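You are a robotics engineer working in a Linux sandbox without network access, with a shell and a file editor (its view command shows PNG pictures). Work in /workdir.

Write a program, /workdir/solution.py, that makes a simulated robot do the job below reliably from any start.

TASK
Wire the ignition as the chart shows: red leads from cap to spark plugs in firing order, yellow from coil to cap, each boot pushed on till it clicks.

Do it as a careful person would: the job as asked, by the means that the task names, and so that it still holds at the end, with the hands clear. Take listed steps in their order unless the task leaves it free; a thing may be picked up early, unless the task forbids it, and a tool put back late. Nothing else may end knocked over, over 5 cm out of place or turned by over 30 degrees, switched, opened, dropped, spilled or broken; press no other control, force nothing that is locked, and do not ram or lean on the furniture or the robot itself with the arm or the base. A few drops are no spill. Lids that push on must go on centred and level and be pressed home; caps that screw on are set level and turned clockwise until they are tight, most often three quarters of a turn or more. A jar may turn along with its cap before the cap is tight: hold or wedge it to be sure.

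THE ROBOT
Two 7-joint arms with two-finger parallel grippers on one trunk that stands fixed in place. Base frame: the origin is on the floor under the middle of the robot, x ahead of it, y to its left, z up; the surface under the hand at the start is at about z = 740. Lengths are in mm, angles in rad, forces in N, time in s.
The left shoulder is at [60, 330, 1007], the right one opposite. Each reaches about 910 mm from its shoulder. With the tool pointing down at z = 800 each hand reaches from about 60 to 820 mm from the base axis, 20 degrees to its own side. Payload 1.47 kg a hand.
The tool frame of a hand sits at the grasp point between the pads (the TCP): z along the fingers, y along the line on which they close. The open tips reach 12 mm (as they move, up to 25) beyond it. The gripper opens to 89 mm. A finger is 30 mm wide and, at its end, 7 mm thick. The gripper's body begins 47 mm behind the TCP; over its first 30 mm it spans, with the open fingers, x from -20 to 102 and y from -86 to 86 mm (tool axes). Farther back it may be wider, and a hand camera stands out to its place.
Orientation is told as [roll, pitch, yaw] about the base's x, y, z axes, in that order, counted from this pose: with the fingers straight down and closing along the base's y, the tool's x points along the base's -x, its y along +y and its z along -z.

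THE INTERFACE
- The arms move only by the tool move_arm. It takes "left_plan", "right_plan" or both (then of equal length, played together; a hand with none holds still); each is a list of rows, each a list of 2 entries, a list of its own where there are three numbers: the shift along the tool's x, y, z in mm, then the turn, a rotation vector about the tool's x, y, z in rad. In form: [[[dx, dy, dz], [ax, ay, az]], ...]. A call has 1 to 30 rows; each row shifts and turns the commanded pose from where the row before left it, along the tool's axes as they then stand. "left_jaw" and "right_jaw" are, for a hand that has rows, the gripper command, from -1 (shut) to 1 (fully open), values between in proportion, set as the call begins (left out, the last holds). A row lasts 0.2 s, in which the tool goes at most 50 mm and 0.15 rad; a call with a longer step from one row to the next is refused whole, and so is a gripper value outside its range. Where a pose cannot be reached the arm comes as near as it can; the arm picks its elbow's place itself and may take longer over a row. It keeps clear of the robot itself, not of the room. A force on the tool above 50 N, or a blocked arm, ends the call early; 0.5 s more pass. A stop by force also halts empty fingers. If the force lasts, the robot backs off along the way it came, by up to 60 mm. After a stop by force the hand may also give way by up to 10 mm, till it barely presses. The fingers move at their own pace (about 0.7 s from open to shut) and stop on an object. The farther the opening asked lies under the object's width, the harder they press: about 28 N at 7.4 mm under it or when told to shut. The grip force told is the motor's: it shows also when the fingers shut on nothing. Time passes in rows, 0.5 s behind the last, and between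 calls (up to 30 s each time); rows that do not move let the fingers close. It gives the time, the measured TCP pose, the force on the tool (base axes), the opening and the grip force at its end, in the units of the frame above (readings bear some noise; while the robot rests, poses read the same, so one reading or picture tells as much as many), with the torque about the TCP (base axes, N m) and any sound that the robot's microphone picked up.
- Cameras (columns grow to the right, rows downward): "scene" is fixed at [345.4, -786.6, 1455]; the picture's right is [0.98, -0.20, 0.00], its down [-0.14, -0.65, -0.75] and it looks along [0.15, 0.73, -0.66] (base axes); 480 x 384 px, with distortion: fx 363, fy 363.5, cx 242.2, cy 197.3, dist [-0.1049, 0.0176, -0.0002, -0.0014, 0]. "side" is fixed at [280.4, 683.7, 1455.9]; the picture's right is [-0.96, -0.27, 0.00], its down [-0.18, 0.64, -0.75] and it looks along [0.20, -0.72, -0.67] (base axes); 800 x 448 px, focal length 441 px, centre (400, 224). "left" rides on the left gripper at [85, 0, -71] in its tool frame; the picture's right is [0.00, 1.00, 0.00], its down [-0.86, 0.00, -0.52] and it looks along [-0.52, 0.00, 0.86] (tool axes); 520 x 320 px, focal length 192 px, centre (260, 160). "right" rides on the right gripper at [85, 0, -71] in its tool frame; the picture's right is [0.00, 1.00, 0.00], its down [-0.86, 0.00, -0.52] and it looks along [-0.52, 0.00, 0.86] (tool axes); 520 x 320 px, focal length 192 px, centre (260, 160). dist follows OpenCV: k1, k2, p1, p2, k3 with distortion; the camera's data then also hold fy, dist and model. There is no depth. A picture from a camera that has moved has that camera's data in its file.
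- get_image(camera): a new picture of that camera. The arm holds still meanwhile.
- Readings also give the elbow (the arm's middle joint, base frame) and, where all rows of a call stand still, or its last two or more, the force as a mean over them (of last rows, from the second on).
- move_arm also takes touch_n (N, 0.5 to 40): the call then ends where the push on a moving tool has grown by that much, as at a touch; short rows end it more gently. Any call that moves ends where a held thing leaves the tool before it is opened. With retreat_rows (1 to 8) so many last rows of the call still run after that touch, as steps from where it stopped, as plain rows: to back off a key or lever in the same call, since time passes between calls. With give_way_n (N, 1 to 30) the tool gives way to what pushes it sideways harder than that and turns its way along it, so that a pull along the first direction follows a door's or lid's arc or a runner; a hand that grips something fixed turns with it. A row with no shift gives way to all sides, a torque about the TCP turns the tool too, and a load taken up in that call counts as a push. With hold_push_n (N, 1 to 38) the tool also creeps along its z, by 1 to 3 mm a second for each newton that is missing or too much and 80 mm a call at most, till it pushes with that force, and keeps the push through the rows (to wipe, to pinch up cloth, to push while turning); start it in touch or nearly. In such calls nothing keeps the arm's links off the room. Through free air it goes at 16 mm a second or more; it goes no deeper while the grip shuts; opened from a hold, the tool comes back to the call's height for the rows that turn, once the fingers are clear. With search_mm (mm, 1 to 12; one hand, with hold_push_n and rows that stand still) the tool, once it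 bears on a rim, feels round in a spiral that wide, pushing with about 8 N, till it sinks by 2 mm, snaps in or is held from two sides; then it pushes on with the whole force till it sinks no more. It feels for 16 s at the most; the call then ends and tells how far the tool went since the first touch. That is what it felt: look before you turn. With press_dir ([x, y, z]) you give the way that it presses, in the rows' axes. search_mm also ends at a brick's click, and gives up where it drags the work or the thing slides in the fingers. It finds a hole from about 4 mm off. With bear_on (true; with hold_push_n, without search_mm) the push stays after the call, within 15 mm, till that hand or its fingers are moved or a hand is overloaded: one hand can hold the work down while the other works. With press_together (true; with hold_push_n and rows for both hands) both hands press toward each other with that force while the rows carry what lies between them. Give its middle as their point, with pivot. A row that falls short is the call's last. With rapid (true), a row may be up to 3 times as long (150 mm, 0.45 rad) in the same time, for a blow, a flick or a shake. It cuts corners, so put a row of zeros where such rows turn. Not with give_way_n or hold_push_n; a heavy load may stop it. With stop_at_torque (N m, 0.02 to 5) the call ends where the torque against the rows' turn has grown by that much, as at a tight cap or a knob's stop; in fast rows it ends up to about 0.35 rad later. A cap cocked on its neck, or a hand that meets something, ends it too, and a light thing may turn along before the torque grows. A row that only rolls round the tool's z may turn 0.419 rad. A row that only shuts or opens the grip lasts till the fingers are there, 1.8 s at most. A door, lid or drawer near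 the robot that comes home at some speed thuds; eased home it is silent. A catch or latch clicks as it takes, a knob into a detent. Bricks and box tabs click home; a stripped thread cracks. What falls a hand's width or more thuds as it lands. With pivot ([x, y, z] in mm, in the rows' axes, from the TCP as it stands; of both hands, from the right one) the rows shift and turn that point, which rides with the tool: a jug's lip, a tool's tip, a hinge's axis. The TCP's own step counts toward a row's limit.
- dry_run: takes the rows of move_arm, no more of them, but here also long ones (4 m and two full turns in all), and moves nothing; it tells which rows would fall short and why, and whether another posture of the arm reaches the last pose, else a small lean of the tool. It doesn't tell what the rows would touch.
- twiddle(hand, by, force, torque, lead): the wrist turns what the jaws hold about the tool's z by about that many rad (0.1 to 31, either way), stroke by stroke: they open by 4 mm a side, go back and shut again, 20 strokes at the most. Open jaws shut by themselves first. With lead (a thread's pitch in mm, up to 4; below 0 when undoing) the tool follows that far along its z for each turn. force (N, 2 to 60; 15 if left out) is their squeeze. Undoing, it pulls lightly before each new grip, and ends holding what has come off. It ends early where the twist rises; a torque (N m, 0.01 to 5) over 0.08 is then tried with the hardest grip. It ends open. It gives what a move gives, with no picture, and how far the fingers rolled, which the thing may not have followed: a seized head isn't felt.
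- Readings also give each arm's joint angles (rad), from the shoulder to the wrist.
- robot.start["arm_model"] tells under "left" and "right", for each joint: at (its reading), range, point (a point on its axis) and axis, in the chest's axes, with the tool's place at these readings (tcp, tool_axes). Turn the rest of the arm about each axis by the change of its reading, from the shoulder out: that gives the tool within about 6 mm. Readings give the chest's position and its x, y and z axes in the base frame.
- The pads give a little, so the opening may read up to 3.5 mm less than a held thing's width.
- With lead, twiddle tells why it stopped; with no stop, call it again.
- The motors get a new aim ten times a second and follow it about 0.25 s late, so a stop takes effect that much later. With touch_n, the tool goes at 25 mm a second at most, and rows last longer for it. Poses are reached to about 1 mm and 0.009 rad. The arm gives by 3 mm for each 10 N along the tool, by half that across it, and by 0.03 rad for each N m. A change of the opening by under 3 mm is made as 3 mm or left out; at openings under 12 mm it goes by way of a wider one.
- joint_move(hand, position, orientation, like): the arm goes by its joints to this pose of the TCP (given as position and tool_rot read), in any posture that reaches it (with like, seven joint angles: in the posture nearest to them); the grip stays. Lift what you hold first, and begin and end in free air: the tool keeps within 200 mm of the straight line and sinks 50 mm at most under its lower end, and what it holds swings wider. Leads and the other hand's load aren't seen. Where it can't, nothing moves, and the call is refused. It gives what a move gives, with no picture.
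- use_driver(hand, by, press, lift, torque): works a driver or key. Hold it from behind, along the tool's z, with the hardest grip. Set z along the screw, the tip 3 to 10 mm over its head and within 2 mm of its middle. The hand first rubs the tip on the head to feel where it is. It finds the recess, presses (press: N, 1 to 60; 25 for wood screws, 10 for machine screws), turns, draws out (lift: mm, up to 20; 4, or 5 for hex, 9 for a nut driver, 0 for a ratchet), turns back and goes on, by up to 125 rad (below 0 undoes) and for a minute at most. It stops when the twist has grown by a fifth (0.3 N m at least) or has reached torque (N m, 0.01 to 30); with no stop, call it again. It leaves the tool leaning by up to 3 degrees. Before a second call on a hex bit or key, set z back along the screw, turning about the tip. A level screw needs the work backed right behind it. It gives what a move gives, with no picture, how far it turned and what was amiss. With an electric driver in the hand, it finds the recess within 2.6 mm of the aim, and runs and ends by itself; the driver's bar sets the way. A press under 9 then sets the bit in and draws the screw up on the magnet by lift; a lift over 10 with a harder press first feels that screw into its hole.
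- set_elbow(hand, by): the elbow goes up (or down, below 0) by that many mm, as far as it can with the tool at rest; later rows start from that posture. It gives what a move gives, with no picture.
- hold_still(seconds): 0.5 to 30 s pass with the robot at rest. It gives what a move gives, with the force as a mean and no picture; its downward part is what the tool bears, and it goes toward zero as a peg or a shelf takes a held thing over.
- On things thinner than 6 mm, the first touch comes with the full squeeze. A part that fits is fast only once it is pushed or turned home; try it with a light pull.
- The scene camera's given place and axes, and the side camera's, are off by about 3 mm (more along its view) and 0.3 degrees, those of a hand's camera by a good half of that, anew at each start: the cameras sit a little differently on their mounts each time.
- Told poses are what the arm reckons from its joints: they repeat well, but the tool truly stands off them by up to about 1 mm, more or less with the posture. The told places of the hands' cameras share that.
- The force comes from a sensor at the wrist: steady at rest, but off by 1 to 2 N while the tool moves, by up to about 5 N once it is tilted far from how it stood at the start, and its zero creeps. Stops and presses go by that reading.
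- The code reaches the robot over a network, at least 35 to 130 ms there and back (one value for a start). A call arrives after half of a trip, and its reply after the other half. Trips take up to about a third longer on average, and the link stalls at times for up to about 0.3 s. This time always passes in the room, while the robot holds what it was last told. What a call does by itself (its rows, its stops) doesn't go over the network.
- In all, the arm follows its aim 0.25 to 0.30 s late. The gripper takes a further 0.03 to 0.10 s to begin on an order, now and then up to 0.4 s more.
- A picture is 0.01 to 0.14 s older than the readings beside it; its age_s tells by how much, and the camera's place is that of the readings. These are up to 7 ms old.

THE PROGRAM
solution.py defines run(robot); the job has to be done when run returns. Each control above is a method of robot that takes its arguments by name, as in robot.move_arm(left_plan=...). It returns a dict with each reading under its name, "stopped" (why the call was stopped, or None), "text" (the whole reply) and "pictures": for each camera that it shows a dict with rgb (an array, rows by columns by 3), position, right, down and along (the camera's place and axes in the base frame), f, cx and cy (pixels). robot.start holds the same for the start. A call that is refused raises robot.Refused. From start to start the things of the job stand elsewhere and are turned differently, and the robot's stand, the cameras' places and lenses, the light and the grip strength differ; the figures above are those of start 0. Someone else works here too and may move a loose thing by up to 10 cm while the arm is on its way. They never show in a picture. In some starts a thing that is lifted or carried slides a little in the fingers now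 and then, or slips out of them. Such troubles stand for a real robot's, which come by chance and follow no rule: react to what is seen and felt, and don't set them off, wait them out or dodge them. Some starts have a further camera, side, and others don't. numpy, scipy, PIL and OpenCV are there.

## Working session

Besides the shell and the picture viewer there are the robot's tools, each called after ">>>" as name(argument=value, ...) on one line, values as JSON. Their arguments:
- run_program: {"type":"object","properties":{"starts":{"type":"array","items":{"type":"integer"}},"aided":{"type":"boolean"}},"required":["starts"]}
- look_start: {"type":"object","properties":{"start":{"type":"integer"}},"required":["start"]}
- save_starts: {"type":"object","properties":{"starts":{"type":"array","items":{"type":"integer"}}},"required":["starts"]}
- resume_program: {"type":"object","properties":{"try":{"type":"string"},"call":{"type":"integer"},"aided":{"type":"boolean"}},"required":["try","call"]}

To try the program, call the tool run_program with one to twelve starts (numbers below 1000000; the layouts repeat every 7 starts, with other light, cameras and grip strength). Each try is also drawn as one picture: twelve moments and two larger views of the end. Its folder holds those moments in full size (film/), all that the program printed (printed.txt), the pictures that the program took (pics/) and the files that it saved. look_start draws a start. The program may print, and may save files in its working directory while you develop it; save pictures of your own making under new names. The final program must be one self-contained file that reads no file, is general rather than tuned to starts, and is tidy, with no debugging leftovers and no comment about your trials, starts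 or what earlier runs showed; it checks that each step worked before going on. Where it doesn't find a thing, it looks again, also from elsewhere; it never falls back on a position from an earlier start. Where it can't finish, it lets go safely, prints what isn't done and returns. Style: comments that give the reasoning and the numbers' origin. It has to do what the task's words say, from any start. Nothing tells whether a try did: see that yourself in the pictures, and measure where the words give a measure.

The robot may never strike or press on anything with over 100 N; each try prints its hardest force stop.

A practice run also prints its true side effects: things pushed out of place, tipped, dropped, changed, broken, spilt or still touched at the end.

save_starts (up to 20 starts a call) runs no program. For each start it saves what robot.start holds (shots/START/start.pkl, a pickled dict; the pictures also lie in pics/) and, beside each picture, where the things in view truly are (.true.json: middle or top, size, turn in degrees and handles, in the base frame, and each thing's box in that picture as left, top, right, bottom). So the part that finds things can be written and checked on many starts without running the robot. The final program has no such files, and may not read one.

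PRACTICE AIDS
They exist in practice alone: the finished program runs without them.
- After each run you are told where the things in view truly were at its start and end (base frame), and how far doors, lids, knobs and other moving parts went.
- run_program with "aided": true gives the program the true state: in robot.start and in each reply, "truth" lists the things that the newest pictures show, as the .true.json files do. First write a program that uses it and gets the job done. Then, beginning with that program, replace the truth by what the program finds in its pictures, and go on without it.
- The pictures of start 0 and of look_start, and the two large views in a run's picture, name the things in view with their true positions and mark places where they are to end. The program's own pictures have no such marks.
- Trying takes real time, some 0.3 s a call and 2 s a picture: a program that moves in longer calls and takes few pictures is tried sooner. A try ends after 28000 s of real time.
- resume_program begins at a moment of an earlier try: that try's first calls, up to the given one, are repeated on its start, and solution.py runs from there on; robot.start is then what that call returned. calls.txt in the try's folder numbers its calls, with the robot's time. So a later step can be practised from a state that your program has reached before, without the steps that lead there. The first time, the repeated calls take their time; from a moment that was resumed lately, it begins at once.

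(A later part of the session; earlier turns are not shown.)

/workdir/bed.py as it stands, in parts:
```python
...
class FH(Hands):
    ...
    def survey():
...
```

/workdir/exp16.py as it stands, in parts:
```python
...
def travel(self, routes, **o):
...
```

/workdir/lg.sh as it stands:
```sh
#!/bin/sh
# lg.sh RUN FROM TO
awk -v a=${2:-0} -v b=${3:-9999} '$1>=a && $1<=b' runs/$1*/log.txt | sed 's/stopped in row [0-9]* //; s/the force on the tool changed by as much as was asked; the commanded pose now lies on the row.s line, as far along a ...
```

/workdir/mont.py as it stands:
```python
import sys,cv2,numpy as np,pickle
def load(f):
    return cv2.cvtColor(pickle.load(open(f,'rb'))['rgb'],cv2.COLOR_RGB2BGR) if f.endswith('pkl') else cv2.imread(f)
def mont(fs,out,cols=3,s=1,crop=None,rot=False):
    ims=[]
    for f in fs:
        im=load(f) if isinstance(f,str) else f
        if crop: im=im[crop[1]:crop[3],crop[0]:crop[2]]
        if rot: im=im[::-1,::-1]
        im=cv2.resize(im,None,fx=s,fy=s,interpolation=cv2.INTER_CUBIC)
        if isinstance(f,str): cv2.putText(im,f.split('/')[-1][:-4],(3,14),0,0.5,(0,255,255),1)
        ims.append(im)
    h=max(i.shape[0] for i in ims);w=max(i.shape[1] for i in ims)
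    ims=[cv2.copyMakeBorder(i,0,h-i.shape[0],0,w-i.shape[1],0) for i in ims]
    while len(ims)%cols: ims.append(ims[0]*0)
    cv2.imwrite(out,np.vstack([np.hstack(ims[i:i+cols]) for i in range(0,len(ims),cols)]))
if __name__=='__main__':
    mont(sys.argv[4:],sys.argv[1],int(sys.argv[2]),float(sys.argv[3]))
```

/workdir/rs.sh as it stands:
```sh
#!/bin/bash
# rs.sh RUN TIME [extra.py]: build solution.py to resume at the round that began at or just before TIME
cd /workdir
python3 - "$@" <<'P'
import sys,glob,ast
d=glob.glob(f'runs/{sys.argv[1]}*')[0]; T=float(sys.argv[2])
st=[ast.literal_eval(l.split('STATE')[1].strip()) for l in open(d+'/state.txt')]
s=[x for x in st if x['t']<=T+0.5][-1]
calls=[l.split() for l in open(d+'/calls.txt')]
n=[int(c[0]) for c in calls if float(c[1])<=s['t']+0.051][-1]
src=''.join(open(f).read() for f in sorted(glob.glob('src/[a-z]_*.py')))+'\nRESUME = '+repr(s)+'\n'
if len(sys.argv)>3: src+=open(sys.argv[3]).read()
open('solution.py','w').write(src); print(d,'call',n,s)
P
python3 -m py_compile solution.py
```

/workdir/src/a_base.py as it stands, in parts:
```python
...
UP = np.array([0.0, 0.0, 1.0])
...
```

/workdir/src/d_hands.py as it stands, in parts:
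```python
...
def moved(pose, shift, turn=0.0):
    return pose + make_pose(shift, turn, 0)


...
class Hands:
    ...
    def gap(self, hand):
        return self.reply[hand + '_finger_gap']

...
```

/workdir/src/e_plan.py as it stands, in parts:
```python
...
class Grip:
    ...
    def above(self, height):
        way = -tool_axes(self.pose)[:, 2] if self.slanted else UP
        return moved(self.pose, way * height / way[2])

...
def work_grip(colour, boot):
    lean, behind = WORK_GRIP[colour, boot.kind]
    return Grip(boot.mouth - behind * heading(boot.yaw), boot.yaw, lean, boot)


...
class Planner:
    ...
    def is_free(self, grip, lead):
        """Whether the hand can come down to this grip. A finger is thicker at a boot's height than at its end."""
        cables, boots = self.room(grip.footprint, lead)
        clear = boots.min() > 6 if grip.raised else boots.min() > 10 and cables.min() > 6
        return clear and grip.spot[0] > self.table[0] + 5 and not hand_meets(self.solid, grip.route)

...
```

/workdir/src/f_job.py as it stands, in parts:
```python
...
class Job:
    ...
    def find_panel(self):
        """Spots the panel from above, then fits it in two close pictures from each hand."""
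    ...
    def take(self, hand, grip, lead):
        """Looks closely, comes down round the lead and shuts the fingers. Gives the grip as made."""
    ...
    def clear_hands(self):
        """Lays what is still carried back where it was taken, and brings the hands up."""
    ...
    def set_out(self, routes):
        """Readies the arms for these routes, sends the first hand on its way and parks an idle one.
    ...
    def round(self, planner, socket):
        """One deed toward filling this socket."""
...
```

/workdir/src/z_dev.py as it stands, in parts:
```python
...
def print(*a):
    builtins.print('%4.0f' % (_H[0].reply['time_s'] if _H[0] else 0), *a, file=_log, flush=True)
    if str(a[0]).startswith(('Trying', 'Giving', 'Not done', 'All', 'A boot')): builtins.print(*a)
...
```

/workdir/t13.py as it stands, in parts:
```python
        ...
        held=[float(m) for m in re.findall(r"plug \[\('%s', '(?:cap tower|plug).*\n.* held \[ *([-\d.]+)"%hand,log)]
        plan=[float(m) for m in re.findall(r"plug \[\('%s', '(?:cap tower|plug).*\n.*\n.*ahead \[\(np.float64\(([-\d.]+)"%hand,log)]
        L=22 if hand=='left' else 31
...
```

```bash
cd /workdir && ls runs/024_start28 runs/024_start31; cat runs/024_start31/printed.txt; awk '$2>=510 && $2<=522' runs/024_start31/calls.txt | cut -c1-400; echo; awk '$2>=322 && $2<=332' runs/024_start28/calls.txt | cut -c1-400;  awk '$2>=688 && $2<=697' runs/024_start28/calls.txt | cut -c1-400
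```

```text
runs/024_start28:
calls.txt
film
film.png
log.txt
pics
printed.txt
s01.jpg
s02.jpg
s03.jpg
s04.jpg
s05.jpg
s06.jpg
s07.jpg
s08.jpg
s09.jpg
s10.jpg
s11.jpg
s12.jpg
s13.jpg
s14.jpg
s15.jpg
s16.jpg
s17.jpg
s18.jpg
s19.jpg
s20.jpg
s21.jpg
s22.jpg
s23.jpg
s24.jpg
s25.jpg
s26.jpg
s27.jpg
s28.jpg
s29.jpg
s30.jpg
s31.jpg
s32.jpg
s33.jpg
s34.jpg
s35.jpg
s36.jpg
s37.jpg
s38.jpg
s39.jpg
s40.jpg
s41.jpg
s42.jpg
s43.jpg
solution.py
state.txt

runs/024_start31:
calls.txt
film
film.png
log.txt
pics
printed.txt
s01.jpg
s02.jpg
s03.jpg
s04.jpg
s05.jpg
s06.jpg
s07.jpg
s08.jpg
s09.jpg
s10.jpg
s11.jpg
s12.jpg
s13.jpg
s14.jpg
s15.jpg
s16.jpg
s17.jpg
s18.jpg
s19.jpg
s20.jpg
s21.jpg
s22.jpg
s23.jpg
s24.jpg
solution.py
state.txt
Trying again: stopped in row 1 (right hand): the held thing left the tool; the commanded pose is now the measured one
334 512.2 s move_arm
335 513.0 s move_arm
336 513.1 s get_image
337 514.9 s move_arm
338 516.5 s move_arm
339 517.5 s move_arm
340 518.7 s move_arm
341 518.8 s get_image
342 519.3 s move_arm
343 520.3 s move_arm
344 521.8 s move_arm

205 322.4 s move_arm
206 323.2 s move_arm
207 323.2 s get_image
208 325.1 s move_arm
209 326.7 s move_arm
210 327.9 s move_arm
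211 329.1 s move_arm
212 329.1 s get_image
213 330.5 s move_arm
214 331.7 s move_arm
442 688.5 s move_arm
443 688.6 s get_image
444 690.4 s move_arm
445 692.0 s move_arm
446 693.0 s move_arm
447 695.0 s move_arm
448 696.2 s move_arm
```

```bash
cd /workdir && grep -h "ahead\|later" runs/019*/log.txt runs/024*/log.txt | sed 's/np.float64//g' | awk '{$1=""; print}' | paste - - | tr -d '()[],' | awk '{printf "%s | ", $0; if (NR%2==0) print ""}' | sed 's/  */ /g' | cut -c1-170
```

```text
 ahead 36.8 36.875 13.2	 later 35.625 13.2 | ahead 42.1 41.375 17.6	 later 40.125 18.0 | 
 ahead 37.0 35.875 13.2	 later 35.125 13.6 | ahead 42.2 42.125 17.6	 later 40.875 17.6 | 
 ahead 38.0 37.375 13.2	 later 36.375 13.2 | ahead 43.1 42.375 18.0	 later 40.625 18.0 | 
 ahead 37.3 35.625 13.2	 later 34.625 13.2 | ahead 42.6 41.125 17.6	 later 39.875 18.0 | 
 ahead 45.3 47.375 13.6 47.6 54.375 12.4	 later 46.625 13.6 | later 52.875 12.4	 ahead 37.1 36.625 13.3 | 
 later 36.625 13.3	 ahead 42.3 41.125 17.6 | later 42.125 17.6	 ahead 38.1 37.375 13.3 | 
 later 37.125 13.3	 ahead 41.7 40.875 17.9 | later 41.625 17.9	 ahead 38.0 37.375 13.3 | 
 later 36.875 13.3	 ahead 42.1 40.875 17.9 | later 42.125 17.9	 ahead 37.9 37.125 13.3 | 
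 later 36.125 13.3	 ahead 43.2 41.875 17.9 | later 43.375 17.9	 ahead 46.5 49.625 13.3 46.1 47.875 13.7 | 
 later 48.625 13.3	 later 48.875 13.7 | ahead 37.1 37.625 12.8	 later 38.125 12.8 | 
 ahead 42.0 41.375 18.0	 later 41.875 18.0 | ahead 37.6 37.375 13.2	 later 38.375 13.6 | 
 ahead 42.9 42.375 18.0	 later 43.125 18.0 | ahead 37.4 37.125 13.6	 later 38.125 13.6 | 
 ahead 42.3 41.125 18.0	 later 41.875 18.0 | ahead 38.1 38.125 13.2	 later 38.375 13.2 | 
 ahead 42.8 42.125 18.0	 later 43.125 18.0 | ahead 46.2 48.875 13.2 45.9 47.875 13.6	 later 49.625 13.2 | 
 later 48.875 13.6	 ahead 36.5 37.625 12.8 | later 36.875 12.8	 ahead 41.5 40.375 18.0 | 
 later 38.875 18.0	 ahead 36.8 35.625 13.3 | later 35.875 13.3	 ahead 42.9 42.125 18.0 | 
 later 40.875 18.0	 ahead 37.8 37.125 13.3 | later 36.625 13.3	 ahead 41.7 39.625 18.0 | 
 later 39.125 18.0	 ahead 38.2 37.125 13.3 | later 37.375 13.3	 ahead 42.4 40.375 17.7 | 
 later 39.375 18.0	 ahead 46.1 48.375 13.3 44.7 46.625 13.3 | later 48.125 13.3	 later 45.125 13.3 | 
 ahead 38.1 38.375 13.3	 later 37.375 13.3 | ahead 42.1 41.125 17.9	 later 40.375 17.9 | 
 ahead 38.3 38.875 13.7	 later 38.375 13.7 | ahead 42.8 41.375 17.9	 later 40.125 17.9 | 
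 ahead 36.8 37.875 12.9	 later 37.625 12.9 | ahead 42.5 40.625 17.5	 later 39.625 17.5 | 
 ahead 36.6 37.125 13.3	 later 36.125 13.7 | ahead 42.3 40.875 17.9	 later 39.875 17.9 | 
 ahead 46.3 50.625 13.7 45.7 47.875 13.3	 later 49.625 13.7 | later 46.375 13.3	 ahead 37.2 37.625 13.1 | 
 later 38.375 12.8	 ahead 42.4 41.875 17.6 | later 42.625 17.6	 ahead 37.4 36.875 13.1 | 
 later 36.875 13.1	 ahead 42.4 42.125 17.9 | later 42.875 17.9	 ahead 36.9 36.375 12.8 | 
 later 37.625 13.1	 ahead 41.6 41.125 17.6 | later 42.125 17.6	 ahead 36.9 36.875 13.1 | 
 later 37.125 13.1	 ahead 42.3 41.375 17.9 | ahead 42.1 41.125 17.9	 later 42.125 17.9 | 
 ahead 46.4 49.625 13.1 46.0 48.625 13.1	 later 49.875 13.1 | later 49.875 13.1	 ahead 36.9 35.625 13.2 | 
 later 34.625 13.2	 ahead 42.1 43.125 18.0 | later 43.875 18.0	 ahead 36.8 35.875 13.2 | 
 later 34.875 13.2	 ahead 43.1 43.625 18.0 | later 44.875 18.0	 ahead 37.9 37.375 13.2 | 
 later 36.375 13.2	 ahead 42.4 43.375 17.6 | later 44.625 17.6	 ahead 37.9 36.625 13.2 | 
 later 36.375 13.2	 ahead 42.9 43.375 17.6 | later 44.875 18.0	 ahead 42.9 43.375 18.0 | 
 later 44.875 18.0	 ahead 46.5 48.875 13.7 45.6 49.375 13.2 | later 48.375 13.2	 later 50.625 13.2 | 
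 ahead 37.2 37.375 13.7	 later 39.125 13.7 | ahead 43.2 42.125 18.1	 later 42.375 18.1 | 
 ahead 37.6 37.125 13.7	 later 38.375 13.7 | ahead 41.7 41.125 18.1	 later 41.375 18.1 | 
 ahead 36.9 36.125 13.7	 later 37.875 13.7 | ahead 42.1 42.125 18.1	 later 42.375 18.1 | 
 ahead 36.4 36.375 13.7	 later 38.375 13.7 | ahead 42.5 42.625 17.8	 later 43.125 17.8 | 
 ahead 41.2 43.625 13.7 41.0 43.875 13.3	 later 45.375 13.7 | later 44.625 13.3	 ahead 37.1 36.125 13.3 | 
 later 36.625 13.3	 ahead 43.3 42.625 17.5 | later 43.875 17.8	 ahead 37.9 38.375 13.3 | 
 later 38.375 13.3	 ahead 42.2 42.375 17.5 | ahead 37.9 36.875 12.9	 later 37.625 12.9 | 
 ahead 42.6 42.375 17.8	 later 43.625 17.8 | ahead 36.7 35.875 13.3	 later 36.125 13.3 | 
 ahead 42.2 41.875 17.8	 later 43.125 17.8 | ahead 36.9 36.625 13.3	 later 35.875 13.3 | 
 ahead 42.5 41.875 18.0	 later 41.125 18.0 | ahead 36.3 36.375 13.3	 later 35.625 13.3 | 
 ahead 42.7 41.625 18.0	 later 41.125 18.0 | ahead 37.7 36.625 13.3	 later 35.875 13.3 | 
 ahead 41.9 41.375 18.0	 later 40.375 18.0 | ahead 36.7 36.375 13.3	 later 35.375 13.3 | 
 ahead 42.7 42.125 18.0	 later 41.125 18.0 | ahead 41.1 44.875 13.3 41.0 43.375 13.3	 later 43.875 13.3 | 
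 later 42.625 13.3	 ahead 37.0 37.125 13.2 | later 36.125 13.2	 ahead 42.7 41.375 18.1 | 
 later 40.625 18.1	 ahead 36.8 36.625 13.2 | later 36.625 13.2	 ahead 41.9 40.625 17.6 | 
 later 39.875 17.6	 ahead 37.5 37.125 13.2 | later 36.125 13.2	 ahead 42.9 41.875 18.1 | 
 later 40.875 18.1	 ahead 37.2 36.875 13.2 | later 36.375 13.2	 ahead 42.0 40.375 18.1 | 
 later 38.875 18.1	 ahead 41.7 45.625 13.2 41.2 44.625 12.8 | later 45.125 13.2	 later 43.375 13.2 | 
 ahead 37.2 37.375 13.3	 later 37.875 13.3 | ahead 42.5 41.375 17.9	 later 40.875 17.9 | 
 ahead 37.3 36.875 13.3	 later 37.375 13.3 | ahead 42.2 41.375 17.9	 later 40.625 17.5 | 
 ahead 37.2 35.875 13.3	 later 36.875 13.3 | ahead 41.4 40.625 17.5	 later 39.625 17.5 | 
 ahead 36.4 35.875 13.3	 later 36.375 13.3 | ahead 42.7 37.875 11.8	 ahead 42.2 40.375 17.5 | 
 later 40.125 17.5	 ahead 40.5 44.875 13.3 41.2 43.625 12.9 | later 45.625 13.3	 later 43.125 12.9 | 
 ahead 36.9 37.125 13.2	 later 39.125 13.2 | ahead 36.9 36.875 13.7	 later 36.875 13.7 | 
 ahead 42.5 41.625 18.1	 later 42.875 18.1 | ahead 37.2 37.125 13.7	 later 37.375 13.7 | 
 ahead 42.2 41.125 18.1	 later 42.875 18.1 | ahead 37.3 37.125 13.7	 later 37.625 13.7 | 
 ahead 42.7 41.125 18.1	 later 42.375 18.1 | ahead 37.1 36.875 13.7	 later 37.375 13.7 | 
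 ahead 41.7 41.125 18.1	 later 43.375 18.1 | ahead 40.6 44.625 13.7 40.6 43.625 13.7	 later 44.625 13.7 | 
 later 45.625 13.7	 | 
```

```bash
cd /workdir && ls runs/024_start31/pics | wc -l; ls runs/024_start31/pics | tail -70 | grep png | tr '\n' ' '; python3 - <<'P'
import json,glob
for f in sorted(glob.glob('runs/024_start31/pics/*.json'))[-30:]:
    d=json.load(open(f)); print(f[-14:], {k:v for k,v in d.items() if k in('time_s','position','age_s')})
P
```

```text
200
300_left.png 306_left.png 308_left.png 322_left.png 323_right.png 328_right.png 333_right.png 335_right.png 349_left.png 350_right.png 355_left.png 360_left.png 363_left.png 375_left.png 376_right.png 379_right.png 384_right.png 390_left.png 391_right.png 394_right.png 399_right.png 401_right.png 415_left.png 416_right.png 419_left.png 429_left.png 430_right.png 434_left.png 439_right.png 444_left.png 445_right.png 447_left.png 462_right.png 477_left.png 478_right.png 328_right.json {'position': [376.4, -404.8, 1010.0], 'age_s': 0.032}
333_right.json {'position': [379.9, -434.4, 904.1], 'age_s': 0.04}
335_right.json {'position': [478.9, -206.2, 995.2], 'age_s': 0.038}
/349_left.json {'position': [406.9, 170.6, 1187.5], 'age_s': 0.034}
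350_right.json {'position': [407.7, -170.7, 1188.0], 'age_s': 0.04}
/355_left.json {'position': [331.3, 116.6, 1009.9], 'age_s': 0.041}
/360_left.json {'position': [330.4, 150.1, 905.5], 'age_s': 0.039}
/363_left.json {'position': [503.4, 37.5, 993.8], 'age_s': 0.027}
/375_left.json {'position': [408.9, 168.5, 1188.5], 'age_s': 0.054}
376_right.json {'position': [407.2, -172.2, 1187.4], 'age_s': 0.037}
379_right.json {'position': [319.7, -356.9, 1009.5], 'age_s': 0.034}
384_right.json {'position': [315.4, -385.9, 903.7], 'age_s': 0.033}
/390_left.json {'position': [426.0, 260.5, 1186.6], 'age_s': 0.056}
391_right.json {'position': [428.9, -261.5, 1186.6], 'age_s': 0.039}
394_right.json {'position': [319.6, -350.9, 1009.1], 'age_s': 0.037}
399_right.json {'position': [314.6, -383.4, 904.4], 'age_s': 0.036}
401_right.json {'position': [475.7, -92.6, 995.5], 'age_s': 0.023}
/415_left.json {'position': [407.5, 169.3, 1187.7], 'age_s': 0.054}
416_right.json {'position': [408.3, -171.9, 1187.7], 'age_s': 0.026}
/419_left.json {'position': [517.5, 224.1, 1010.1], 'age_s': 0.025}
/429_left.json {'position': [408.0, 168.6, 1187.8], 'age_s': 0.031}
430_right.json {'position': [406.3, -169.5, 1186.8], 'age_s': 0.037}
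/434_left.json {'position': [359.7, 504.5, 1011.0], 'age_s': 0.045}
439_right.json {'position': [336.1, 30.2, 1010.1], 'age_s': 0.044}
/444_left.json {'position': [356.1, 501.3, 890.2], 'age_s': 0.03}
445_right.json {'position': [330.9, 39.2, 890.4], 'age_s': 0.046}
/447_left.json {'position': [557.5, 152.4, 979.3], 'age_s': 0.026}
462_right.json {'position': [571.4, -46.7, 983.2], 'age_s': 0.049}
/477_left.json {'position': [407.3, 168.9, 1187.6], 'age_s': 0.029}
478_right.json {'position': [407.9, -170.8, 1187.8], 'age_s': 0.035}
```

```bash
cd /workdir && python3 - <<'P'
import cv2
from mont import mont
d='runs/024_start31/pics/'
ims=[cv2.resize(cv2.imread(d+f)[40:280,130:390],None,fx=2,fy=2,interpolation=cv2.INTER_CUBIC) for f in ['379_right.png','384_right.png','394_right.png','399_right.png','401_right.png','333_right.png']]
mont(ims,'v/a.png',3,1)
P
```

```text
(no output)
```

View /workdir/v/a.png

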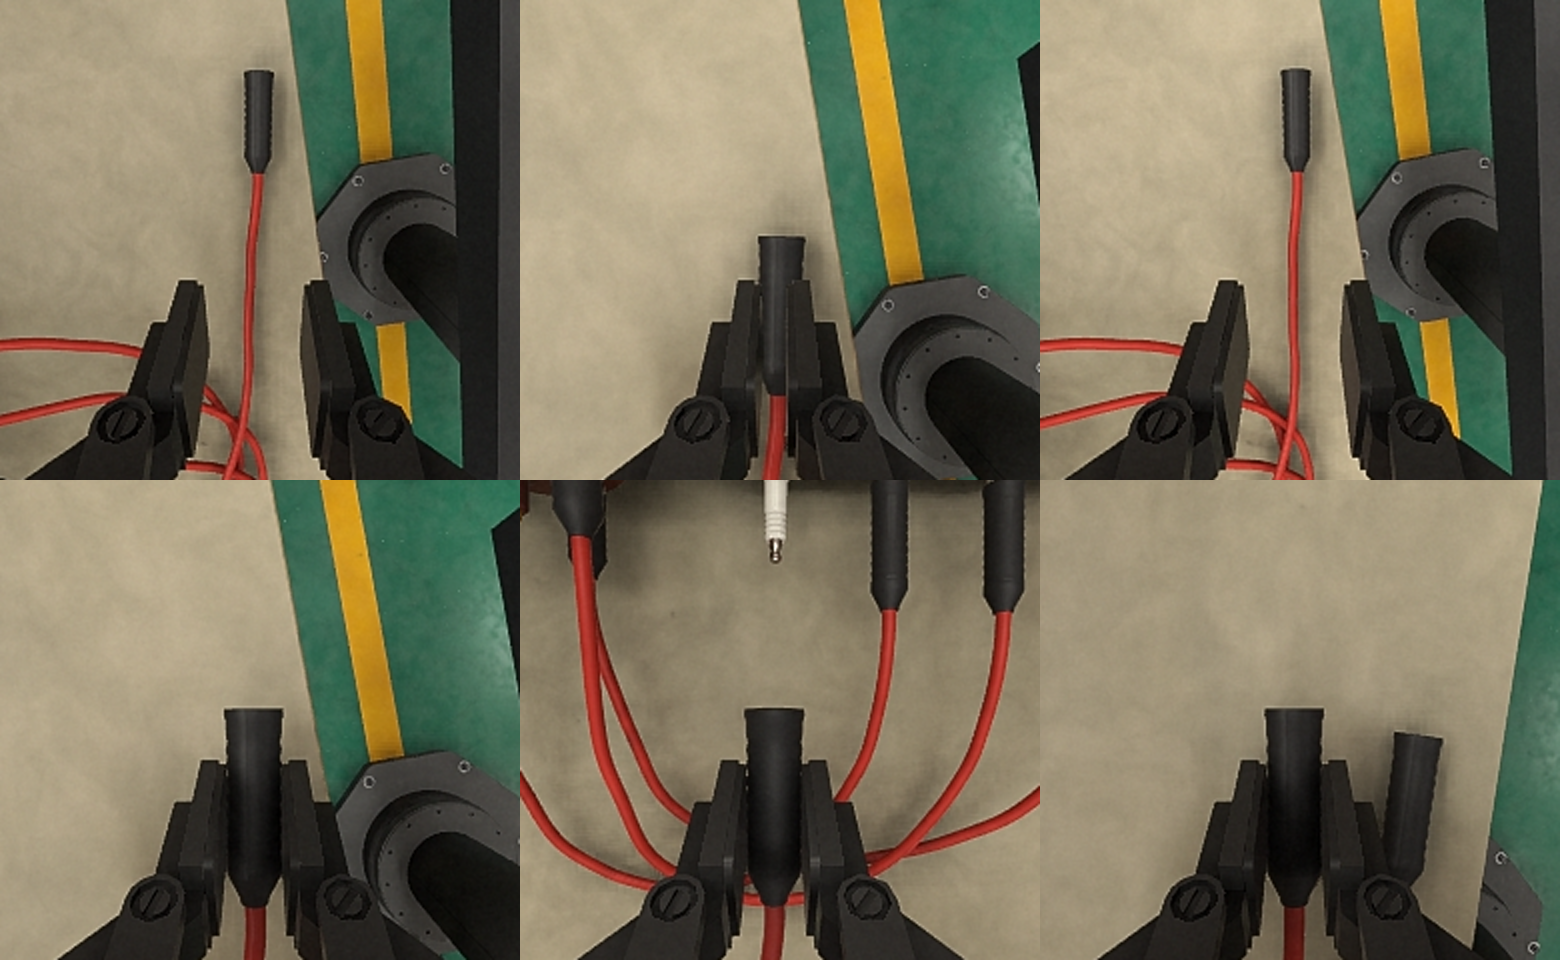

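```bash
cd /workdir && cat > exp17.py <<'E'
def work(self):
    self.find_panel()
    hands = self.hands
    for n in range(24):
        kind, hand = (('long', 'right'), ('short', 'left'))[n % 2]
        try:
            planner = self.survey()
            opts = [(l, b) for l in planner.leads[::-1] for b in l.boots if b.kind == kind and l.colour == 'red' and planner.is_free(work_grip('red', b), l)]
            if not opts: print('none'); continue
            lead, boot = opts[0]; grip = work_grip('red', boot)
            self.deeds.clear()
            if not self.set_out({hand: grip.route + [grip.above(100.)]}): continue
            grip = self.carried[hand] = self.take(hand, grip, lead)
            g = [hands.gap(hand)]; t0 = hands.reply['time_s']
            for h, st in ((30, 12.), (110, 25.), (60, 12.), (110, 12.), (60, 12.), (110, 12.), (30, 12.)):
                self.travel({hand: [moved(grip.pose, h * UP)]}, step=st); g.append(hands.gap(hand))
            builtins.print(kind, 'ok', g, hands.reply[hand + '_gripper_force'])
        except Trouble as e:
            builtins.print(kind, 'SLIP', g, round(hands.reply['time_s'] - t0, 1), str(e)[:70])
        self.clear_hands()
Job.work = work
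E
./rs.sh 024_start28 224 exp17.py | cut -c1-100
```

```text
runs/024_start28 call 127 {'t': 212.8, 'panel': [561.0, 23.85, -0.18, 740.0, 21.92], 'table': [292.0
```

>>> resume_program(try="024_start28", call=127)

```text
start 28: the program ran to its end; ended at 934 s after 457 calls; force stops 0; side effects: none; picture: runs/027_start28/film.png
truly, at the start (base frame, mm): red plug lead middle [321.0, 55.0, 745.0]; short boot middle [326.0, 315.0, 750.0], turned 179.0 degrees; long boot middle [315.0, -214.0, 749.0], turned -1.0 degrees; red plug lead middle [376.0, -128.0, 745.0]; short boot middle [380.0, 132.0, 750.0], turned 179.0 degrees; long boot middle [372.0, -397.0, 749.0], turned -1.0 degrees; red plug lead middle [530.0, 45.0, 745.0]; short boot middle [528.0, 305.0, 750.0], turned 179.0 degrees; long boot middle [529.0, -225.0, 749.0], turned 0.0 degrees; red plug lead middle [489.0, -101.0, 745.0]; short boot middle [549.0, 151.0, 750.0], turned -29.0 degrees; long boot middle [432.0, -364.0, 749.0], turned 168.0 degrees; yellow coil lead middle [579.0, 119.0, 745.0]; short boot middle [613.0, 301.0, 750.0], turned -9.0 degrees; short boot middle [546.0, -63.0, 750.0], turned 167.0 degrees
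truly, at the end (base frame, mm): red plug lead middle [329.0, -149.0, 745.0]; short boot middle [323.0, 111.0, 750.0], turned 176.0 degrees; long boot middle [333.0, -418.0, 749.0], turned 0.0 degrees; red plug lead middle [378.0, -151.0, 745.0]; short boot middle [378.0, 110.0, 750.0], turned 179.0 degrees; long boot middle [376.0, -420.0, 749.0], turned -1.0 degrees; red plug lead middle [486.0, -156.0, 745.0]; short boot middle [495.0, 104.0, 750.0], turned 178.0 degrees; long boot middle [476.0, -425.0, 749.0], turned -2.0 degrees; red plug lead middle [430.0, -148.0, 746.0]; short boot middle [444.0, 112.0, 751.0], turned -158.0 degrees; long boot middle [424.0, -416.0, 749.0], turned -2.0 degrees; yellow coil lead middle [443.0, 330.0, 745.0]; short boot middle [351.0, 491.0, 750.0], turned -151.0 degrees; short boot middle [527.0, 166.0, 750.0], turned 27.0 degrees
long ok [17.8, 17.8, 17.8, 17.8, 17.8, 17.8, 17.8, 17.8] 28.0
short ok [13.3, 13.3, 13.3, 13.3, 13.3, 13.3, 13.3, 13.3] 27.8
long ok [17.8, 17.8, 17.8, 17.8, 17.8, 17.8, 17.8, 17.8] 28.0
short ok [13.3, 13.3, 13.3, 13.3, 13.3, 13.3, 13.3, 13.3] 27.8
long ok [17.8, 17.8, 17.8, 17.8, 17.8, 17.8, 17.8, 17.8] 27.7
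short ok [13.3, 13.3, 13.3, 13.3, 13.3, 13.3, 13.3, 13.3] 27.9
long ok [17.8, 17.8, 17.8, 17.8, 17.8, 17.8, 17.8, 17.8] 27.8
short ok [13.3, 13.3, 13.3, 13.3, 13.3, 13.3, 13.3, 13.3] 27.9
long ok [17.8, 17.8, 17.8, 17.8, 17.8, 17.8, 17.8, 17.8] 27.2
short ok [13.3, 13.3, 13.3, 13.3, 13.3, 13.3, 13.3, 13.3] 27.9
long ok [17.8, 17.8, 17.8, 17.8, 17.8, 17.8, 17.8, 17.8] 27.5
short ok [13.3, 13.3, 13.3, 13.3, 13.3, 13.3, 13.3, 13.3] 27.5
long SLIP [17.8, 17.8] 2.4 stopped in row 4 (right hand): the held thing left the tool; the comma
short ok [12.9, 12.9, 12.9, 12.9, 12.9, 12.9, 12.9, 12.9] 28.2
long ok [17.8, 17.8, 17.8, 17.8, 17.8, 17.8, 17.8, 17.8] 28.0
short ok [12.9, 12.9, 12.9, 12.9, 12.9, 12.9, 12.9, 12.9] 28.2
long ok [17.8, 17.8, 17.8, 17.8, 17.8, 17.8, 17.8, 17.8] 28.0
short ok [13.3, 13.3, 13.3, 13.3, 13.3, 13.3, 13.3, 13.3] 27.8
long ok [17.8, 17.8, 17.8, 17.8, 17.8, 17.8, 17.8, 17.8] 28.0
short ok [13.3, 13.3, 13.3, 13.3, 13.3, 13.3, 13.3, 13.3] 27.9
long ok [17.8, 17.8, 17.8, 17.8, 17.8, 17.8, 17.8, 17.8] 27.8
short ok [12.9, 12.9, 12.9, 12.9, 12.9, 12.9, 12.9, 12.9] 28.0
long ok [17.8, 17.8, 17.8, 17.8, 17.8, 17.8, 17.8, 17.8] 27.5
short ok [12.9, 12.9, 12.9, 12.9, 12.9, 12.9, 12.9, 12.9] 28.2
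Not done: no boot on the cap tower for plug 4
Not done: no boot on the plug 4
Not done: no boot on the cap tower for plug 2
Not done: no boot on the plug 2
Not done: no boot on the cap tower for plug 3
Not done: no boot on the plug 3
Not done: no boot on the cap tower for plug 1
Not done: no boot on the plug 1
Not done: no boot on the coil
Not done: no boot on the cap's middle tower
```

```bash
cd /workdir && for r in runs/026_start*; do echo == $r; grep -A4 "DROP" $r/log.txt | grep "DROP\|SURVEY" | sed 's/np.float64//g; s/array//g' | cut -c1-200; done
```

```text
== runs/026_start0
 698    DROP left 0 [462.9  56.3 889.4  58.3  29.9   6.9]
 706 SURVEY 31 r-5 S(333,115,91) L(336,-416,-94) | r-6 S(374,125,95) L(379,-405,-92) | r-7 S(414,115,90) L(428,-416,-89) | r1 S(436,108,76) L(475,-412,-74) | y-6 S(540,189,-52) S(334,496,121)
 866    DROP right 3 [ 413.5 -293.5  889.9  -57.7   30.1   -0.2]
 873 SURVEY 37 r-5 S(333,115,91) L(336,-416,-94) | r-7 S(374,125,95) L(379,-406,-92) | r9 L(363,-334,-90) | y-5 S(541,190,-52) S(334,496,120)
1101    DROP left 8 [494.  154.6 870.3   0.4  15.3   0.1]
1170    DROP right 9 [486.1 -13.3 898.3 -10.4  15.3  18.9]
1177 SURVEY 47 
== runs/026_start1
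 606    DROP right 1 [ 440.4 -259.4  852.7    0.7   30.3    0. ]
 613 SURVEY 25 r-6 S(332,122,91) L(339,-410,-88) | r-7 S(382,115,92) L(385,-418,-88) | r-7 S(424,126,92) L(430,-407,-88) | y-7 S(540,191,-51) S(341,504,117) | r9 L(452,-302,-46)
 843    DROP right 7 [ 354.9 -282.3  889.9  -73.5   30.3   -0.1]
 851 SURVEY 33 y-6 S(540,191,-51) S(341,503,115)
== runs/026_start3
 414    DROP left 2 [439.1  87.8 889.4  61.3  29.8   0.2]
 422 SURVEY 16 r-4 S(335,127,88) L(338,-404,-89) | r-5 S(381,117,90) L(384,-415,-90) | r5 L(433,-389,-79) S(414,142,87) | y-6 S(535,187,-61) S(350,510,119)
 554    DROP right 3 [ 428.7 -232.7  889.7  -34.1   29.9    0. ]
 562 SURVEY 22 r-5 S(335,127,89) L(338,-404,-88) | r-5 S(380,126,90) L(384,-406,-89) | r16 L(407,-287,-64) | y-6 S(536,189,-58) S(340,504,121)
 635    DROP left 4 [466.3 -10.  866.5   0.6  30.1  -0. ]
 643 SURVEY 25 r-6 S(335,127,89) L(338,-405,-88) | r1 L(386,-401,-66) S(489,64,39) | y-7 S(536,189,-59) S(340,504,121)
 693    DROP right 5 [ 381.1 -306.6  890.5  -49.8   30.1   -0.2]
 700 SURVEY 27 r4 L(331,-356,-82) | r-6 L(387,-402,-68) S(490,63,40) | y-6 S(536,189,-60) S(340,504,120)
== runs/026_start4
 440    DROP right 1 [ 455.5 -310.1  890.4  -22.5   30.2    0. ]
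 446 SURVEY 18 r-3 S(332,114,89) L(335,-415,-89) | r-5 L(382,-418,-90) S(379,113,93) | r-4 S(426,125,88) L(427,-404,-91) | r6 L(454,-353,-56) | y2 S(546,182,-58) S(343,492,121)
 547    DROP right 3 [ 439.7 -147.2  870.6    0.3   30.2    0.1]
 554 SURVEY 22 r-4 S(333,114,92) L(336,-416,-89) | r-5 S(379,112,94) L(382,-418,-89) | r23 L(435,-215,-46) | y2 S(546,182,-57) S(343,492,122)
== runs/026_start5
 218    DROP left 0 [461.5  76.  890.4  82.6  30.1   3.6]
 226 SURVEY 10 r-2 S(330,114,90) L(338,-416,-89) | r-3 S(370,114,92) L(384,-415,-90) | r-5 S(420,114,92) L(430,-416,-87) | r-4 S(442,116,92) L(476,-413,-83) | y2 S(544,186,-54) S(339,495,120)
 363    DROP right 3 [ 430.5 -231.6  890.   -32.2   29.6    0.1]
 370 SURVEY 15 r-2 S(331,114,91) L(338,-415,-88) | r-4 S(370,114,92) L(384,-415,-89) | r20 L(408,-284,-62) | y4 S(544,186,-54) S(339,494,118)
 536    DROP right 7 [439.8 -90.9 871.1   0.3  30.1  -0.2]
 542 SURVEY 21 y4 S(544,186,-54) S(338,495,120)
 544 SURVEY 22 y-0 S(544,186,-53) S(338,494,118)
== runs/026_start6
 306    DROP left 0 [468.2  51.8 890.7  53.1  29.8  10. ]
 314 SURVEY 13 r5 S(336,111,90) L(336,-415,-89) | r2 S(386,111,94) L(379,-417,-91) | r16 S(563,92,74) L(441,-419,-90) | r13 L(416,-416,-84) S(438,109,81) | y2 S(557,180,-56) S(350,492,121)
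```

```bash
cd /workdir && python3 - <<'P'
import cv2
from mont import mont
L=[(1,33),(5,21),(3,27),(3,28),(4,22),(4,23),(6,13),(6,14)]
mont([cv2.imread(f'runs/026_start{s}/s{k:02d}.jpg')[:,30:800] for s,k in L],'v/a.png',2,1)
P
./lg.sh 026_start3 693 900 170; ./lg.sh 026_start4 547 700 170
```

```text
 693    DROP right 5 [ 381.1 -306.6  890.5  -49.8   30.1   -0.2]
 694       stop None thud
 696 Trying again: dropped on purpose
 700 SURVEY 27 r4 L(331,-356,-82) | r-6 L(387,-402,-68) S(490,63,40) | y-6 S(536,189,-60) S(340,504,120)
 704 plug [('right', 'plug 3', ([ 331., -356.,  749.]), -82)]
 712       held [  9.4  -0.4 -20.6] tilt 90
 712    ahead [((42.8), (40.875), 18.0)]
 716       held [  9.9   0.3 -20.6] tilt 90
 716    later 42.375 18.0
 722    sunk [32.1 -0.2  0.1  0.1  0.1 -0.1] [2.4, 1.7, -1.1]
 726       stop None snap
 726    push [39.8 -0.1 -0.  -0.3 -0.3 -0.3] [0.3, 0.8, -2.5] True
 732 SURVEY 28 r-4 S(491,66,28) L(386,-402,-68) | y-7 S(536,188,-59) S(340,504,121)
 737 drag  right red short [491.  66.] by Grip long  [ 385. -397.] -68 55.0 [ 332. -394.  770.  -90.   55.    0.]
 753 SURVEY 29 r2 S(491,67,32) L(334,-410,-87) | y-7 S(536,188,-58) S(341,503,121)
 756       joint_move right [1.15, -0.8, -0.33, 2.4, -0.56, 1.3, 0.99]
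 760 drag F right red short [491.  67.] by Grip None  [ 339. -170.] -93 0.0 [338.  10. 766. -93.   0.   0.]
 785       stop None thud, thud
 785 SURVEY 30 y1 S(570,214,-46) S(338,503,120)
 785 Trying again: the lead for the cap tower for plug 1 is not to be seen
 787 SURVEY 31 y-6 S(570,214,-48) S(338,502,121)
 787 Trying again: the lead for the cap tower for plug 1 is not to be seen
 790 SURVEY 32 y-7 S(570,213,-47) S(338,502,122)
 790 Trying again: the lead for the cap tower for plug 1 is not to be seen
 793 SURVEY 33 y-7 S(570,213,-46) S(339,502,120)
 793 Trying again: the lead for the cap tower for plug 1 is not to be seen
 795 SURVEY 34 y-7 S(570,214,-46) S(338,502,120)
 795 Trying again: the lead for the cap tower for plug 1 is not to be seen
 797 SURVEY 35 y-6 S(569,214,-46) S(338,502,120)
 797 Trying again: the lead for the cap tower for plug 1 is not to be seen
 800 SURVEY 36 y-7 S(570,214,-46) S(338,502,120)
 800 Trying again: the lead for the cap tower for plug 1 is not to be seen
 800 Giving up: the lead for the cap tower for plug 1 is not to be seen
 803 Not done: no boot on the cap tower for plug 1
 803 Not done: no boot on the plug 1
 803 Not done: no boot on the coil
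 803 Not done: no boot on the cap's middle tower
 547    DROP right 3 [ 439.7 -147.2  870.6    0.3   30.2    0.1]
 548       stop None thud
 549 Trying again: dropped on purpose
 554 SURVEY 22 r-4 S(333,114,92) L(336,-416,-89) | r-5 S(379,112,94) L(382,-418,-89) | r23 L(435,-215,-46) | y2 S(546,182,-57) S(343,492,122)
 558       joint_move right [1.18, -1.04, -0.5, 2.44, -0.72, 1.42, 0.87]
 562 drag  left red short [333. 114.] by Grip short raised [333. 118.] 92 0.0 [331. 127. 774.  90.   0.   0.]
 576 SURVEY 23 r-5 L(335,-407,-89) S(332,123,90) | r-6 S(379,112,94) L(382,-419,-89) | r19 L(435,-218,-48) | y-3 S(546,181,-58) S(343,492,122)
 581 drag  left red short [379. 112.] by Grip short  [379. 116.] 94 0.0 [378. 127. 768.  90.   0.   0.]
 594 SURVEY 24 r-4 S(332,124,90) L(335,-407,-89) | r-6 S(378,124,92) L(381,-407,-90) | r18 L(434,-218,-47) | y-1 S(546,182,-58) S(343,492,121)
 594 Trying again: the lead for the plug 2 cannot be gripped
 598 SURVEY 25 r-4 L(335,-406,-89) S(333,124,90) | r-5 S(377,124,91) L(382,-406,-92) | r19 L(434,-217,-48) | y1 S(546,182,-58) S(343,492,122)
 598 Trying again: the lead for the plug 2 cannot be gripped
 601 SURVEY 26 r-3 S(332,123,92) L(334,-407,-90) | r-4 S(378,124,92) L(381,-406,-93) | r17 L(434,-218,-48) | y-1 S(545,182,-58) S(343,491,121)
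 601 Trying again: the lead for the plug 2 cannot be gripped
 605 SURVEY 27 r-4 S(333,124,90) L(335,-406,-91) | r-5 S(378,124,91) L(381,-406,-91) | r16 L(434,-218,-47) | y-0 S(546,182,-58) S(343,491,121)
 618       stop None pop
 646 SURVEY 28 r-2 S(327,124,91) L(335,-407,-89) | r1 S(380,-414,-93) L(374,131,88) | r7 L(387,151,161) S(406,424,147) | y-3 S(544,180,-59) S(341,491,119)
 652 drag  left red long [387. 151.] by Grip None  [573. 255.] 108 0.0 [423. 255. 766.  90.   0.   0.]
 665       stop None thud, thud
 672       stop None thud, thud, thud
 672 SURVEY 29 r4 L(379,-410,-94) | y-1 S(534,188,-61) S(337,501,120)
 674       joint_move right [1.5, -0.93, -0.5, 2.38, -0.75, 1.47, 1.16]
 678 drag  right red long [ 379. -410.] by Grip long  [ 379. -414.] -94 0.0 [ 334. -421.  768.  -90.    0.    0.]
 694 SURVEY 30 r6 S(284,97,106) L(335,-417,-89) | y-0 S(534,188,-61) S(337,501,120)
 696       joint_move right [1.16, -0.81, -0.33, 2.4, -0.56, 1.3, 0.99]
 699 drag  left red short [284.  97.] by Grip None  [295.  12.] -79 0.0 [332.  37. 766. -90.   0.   0.]
```

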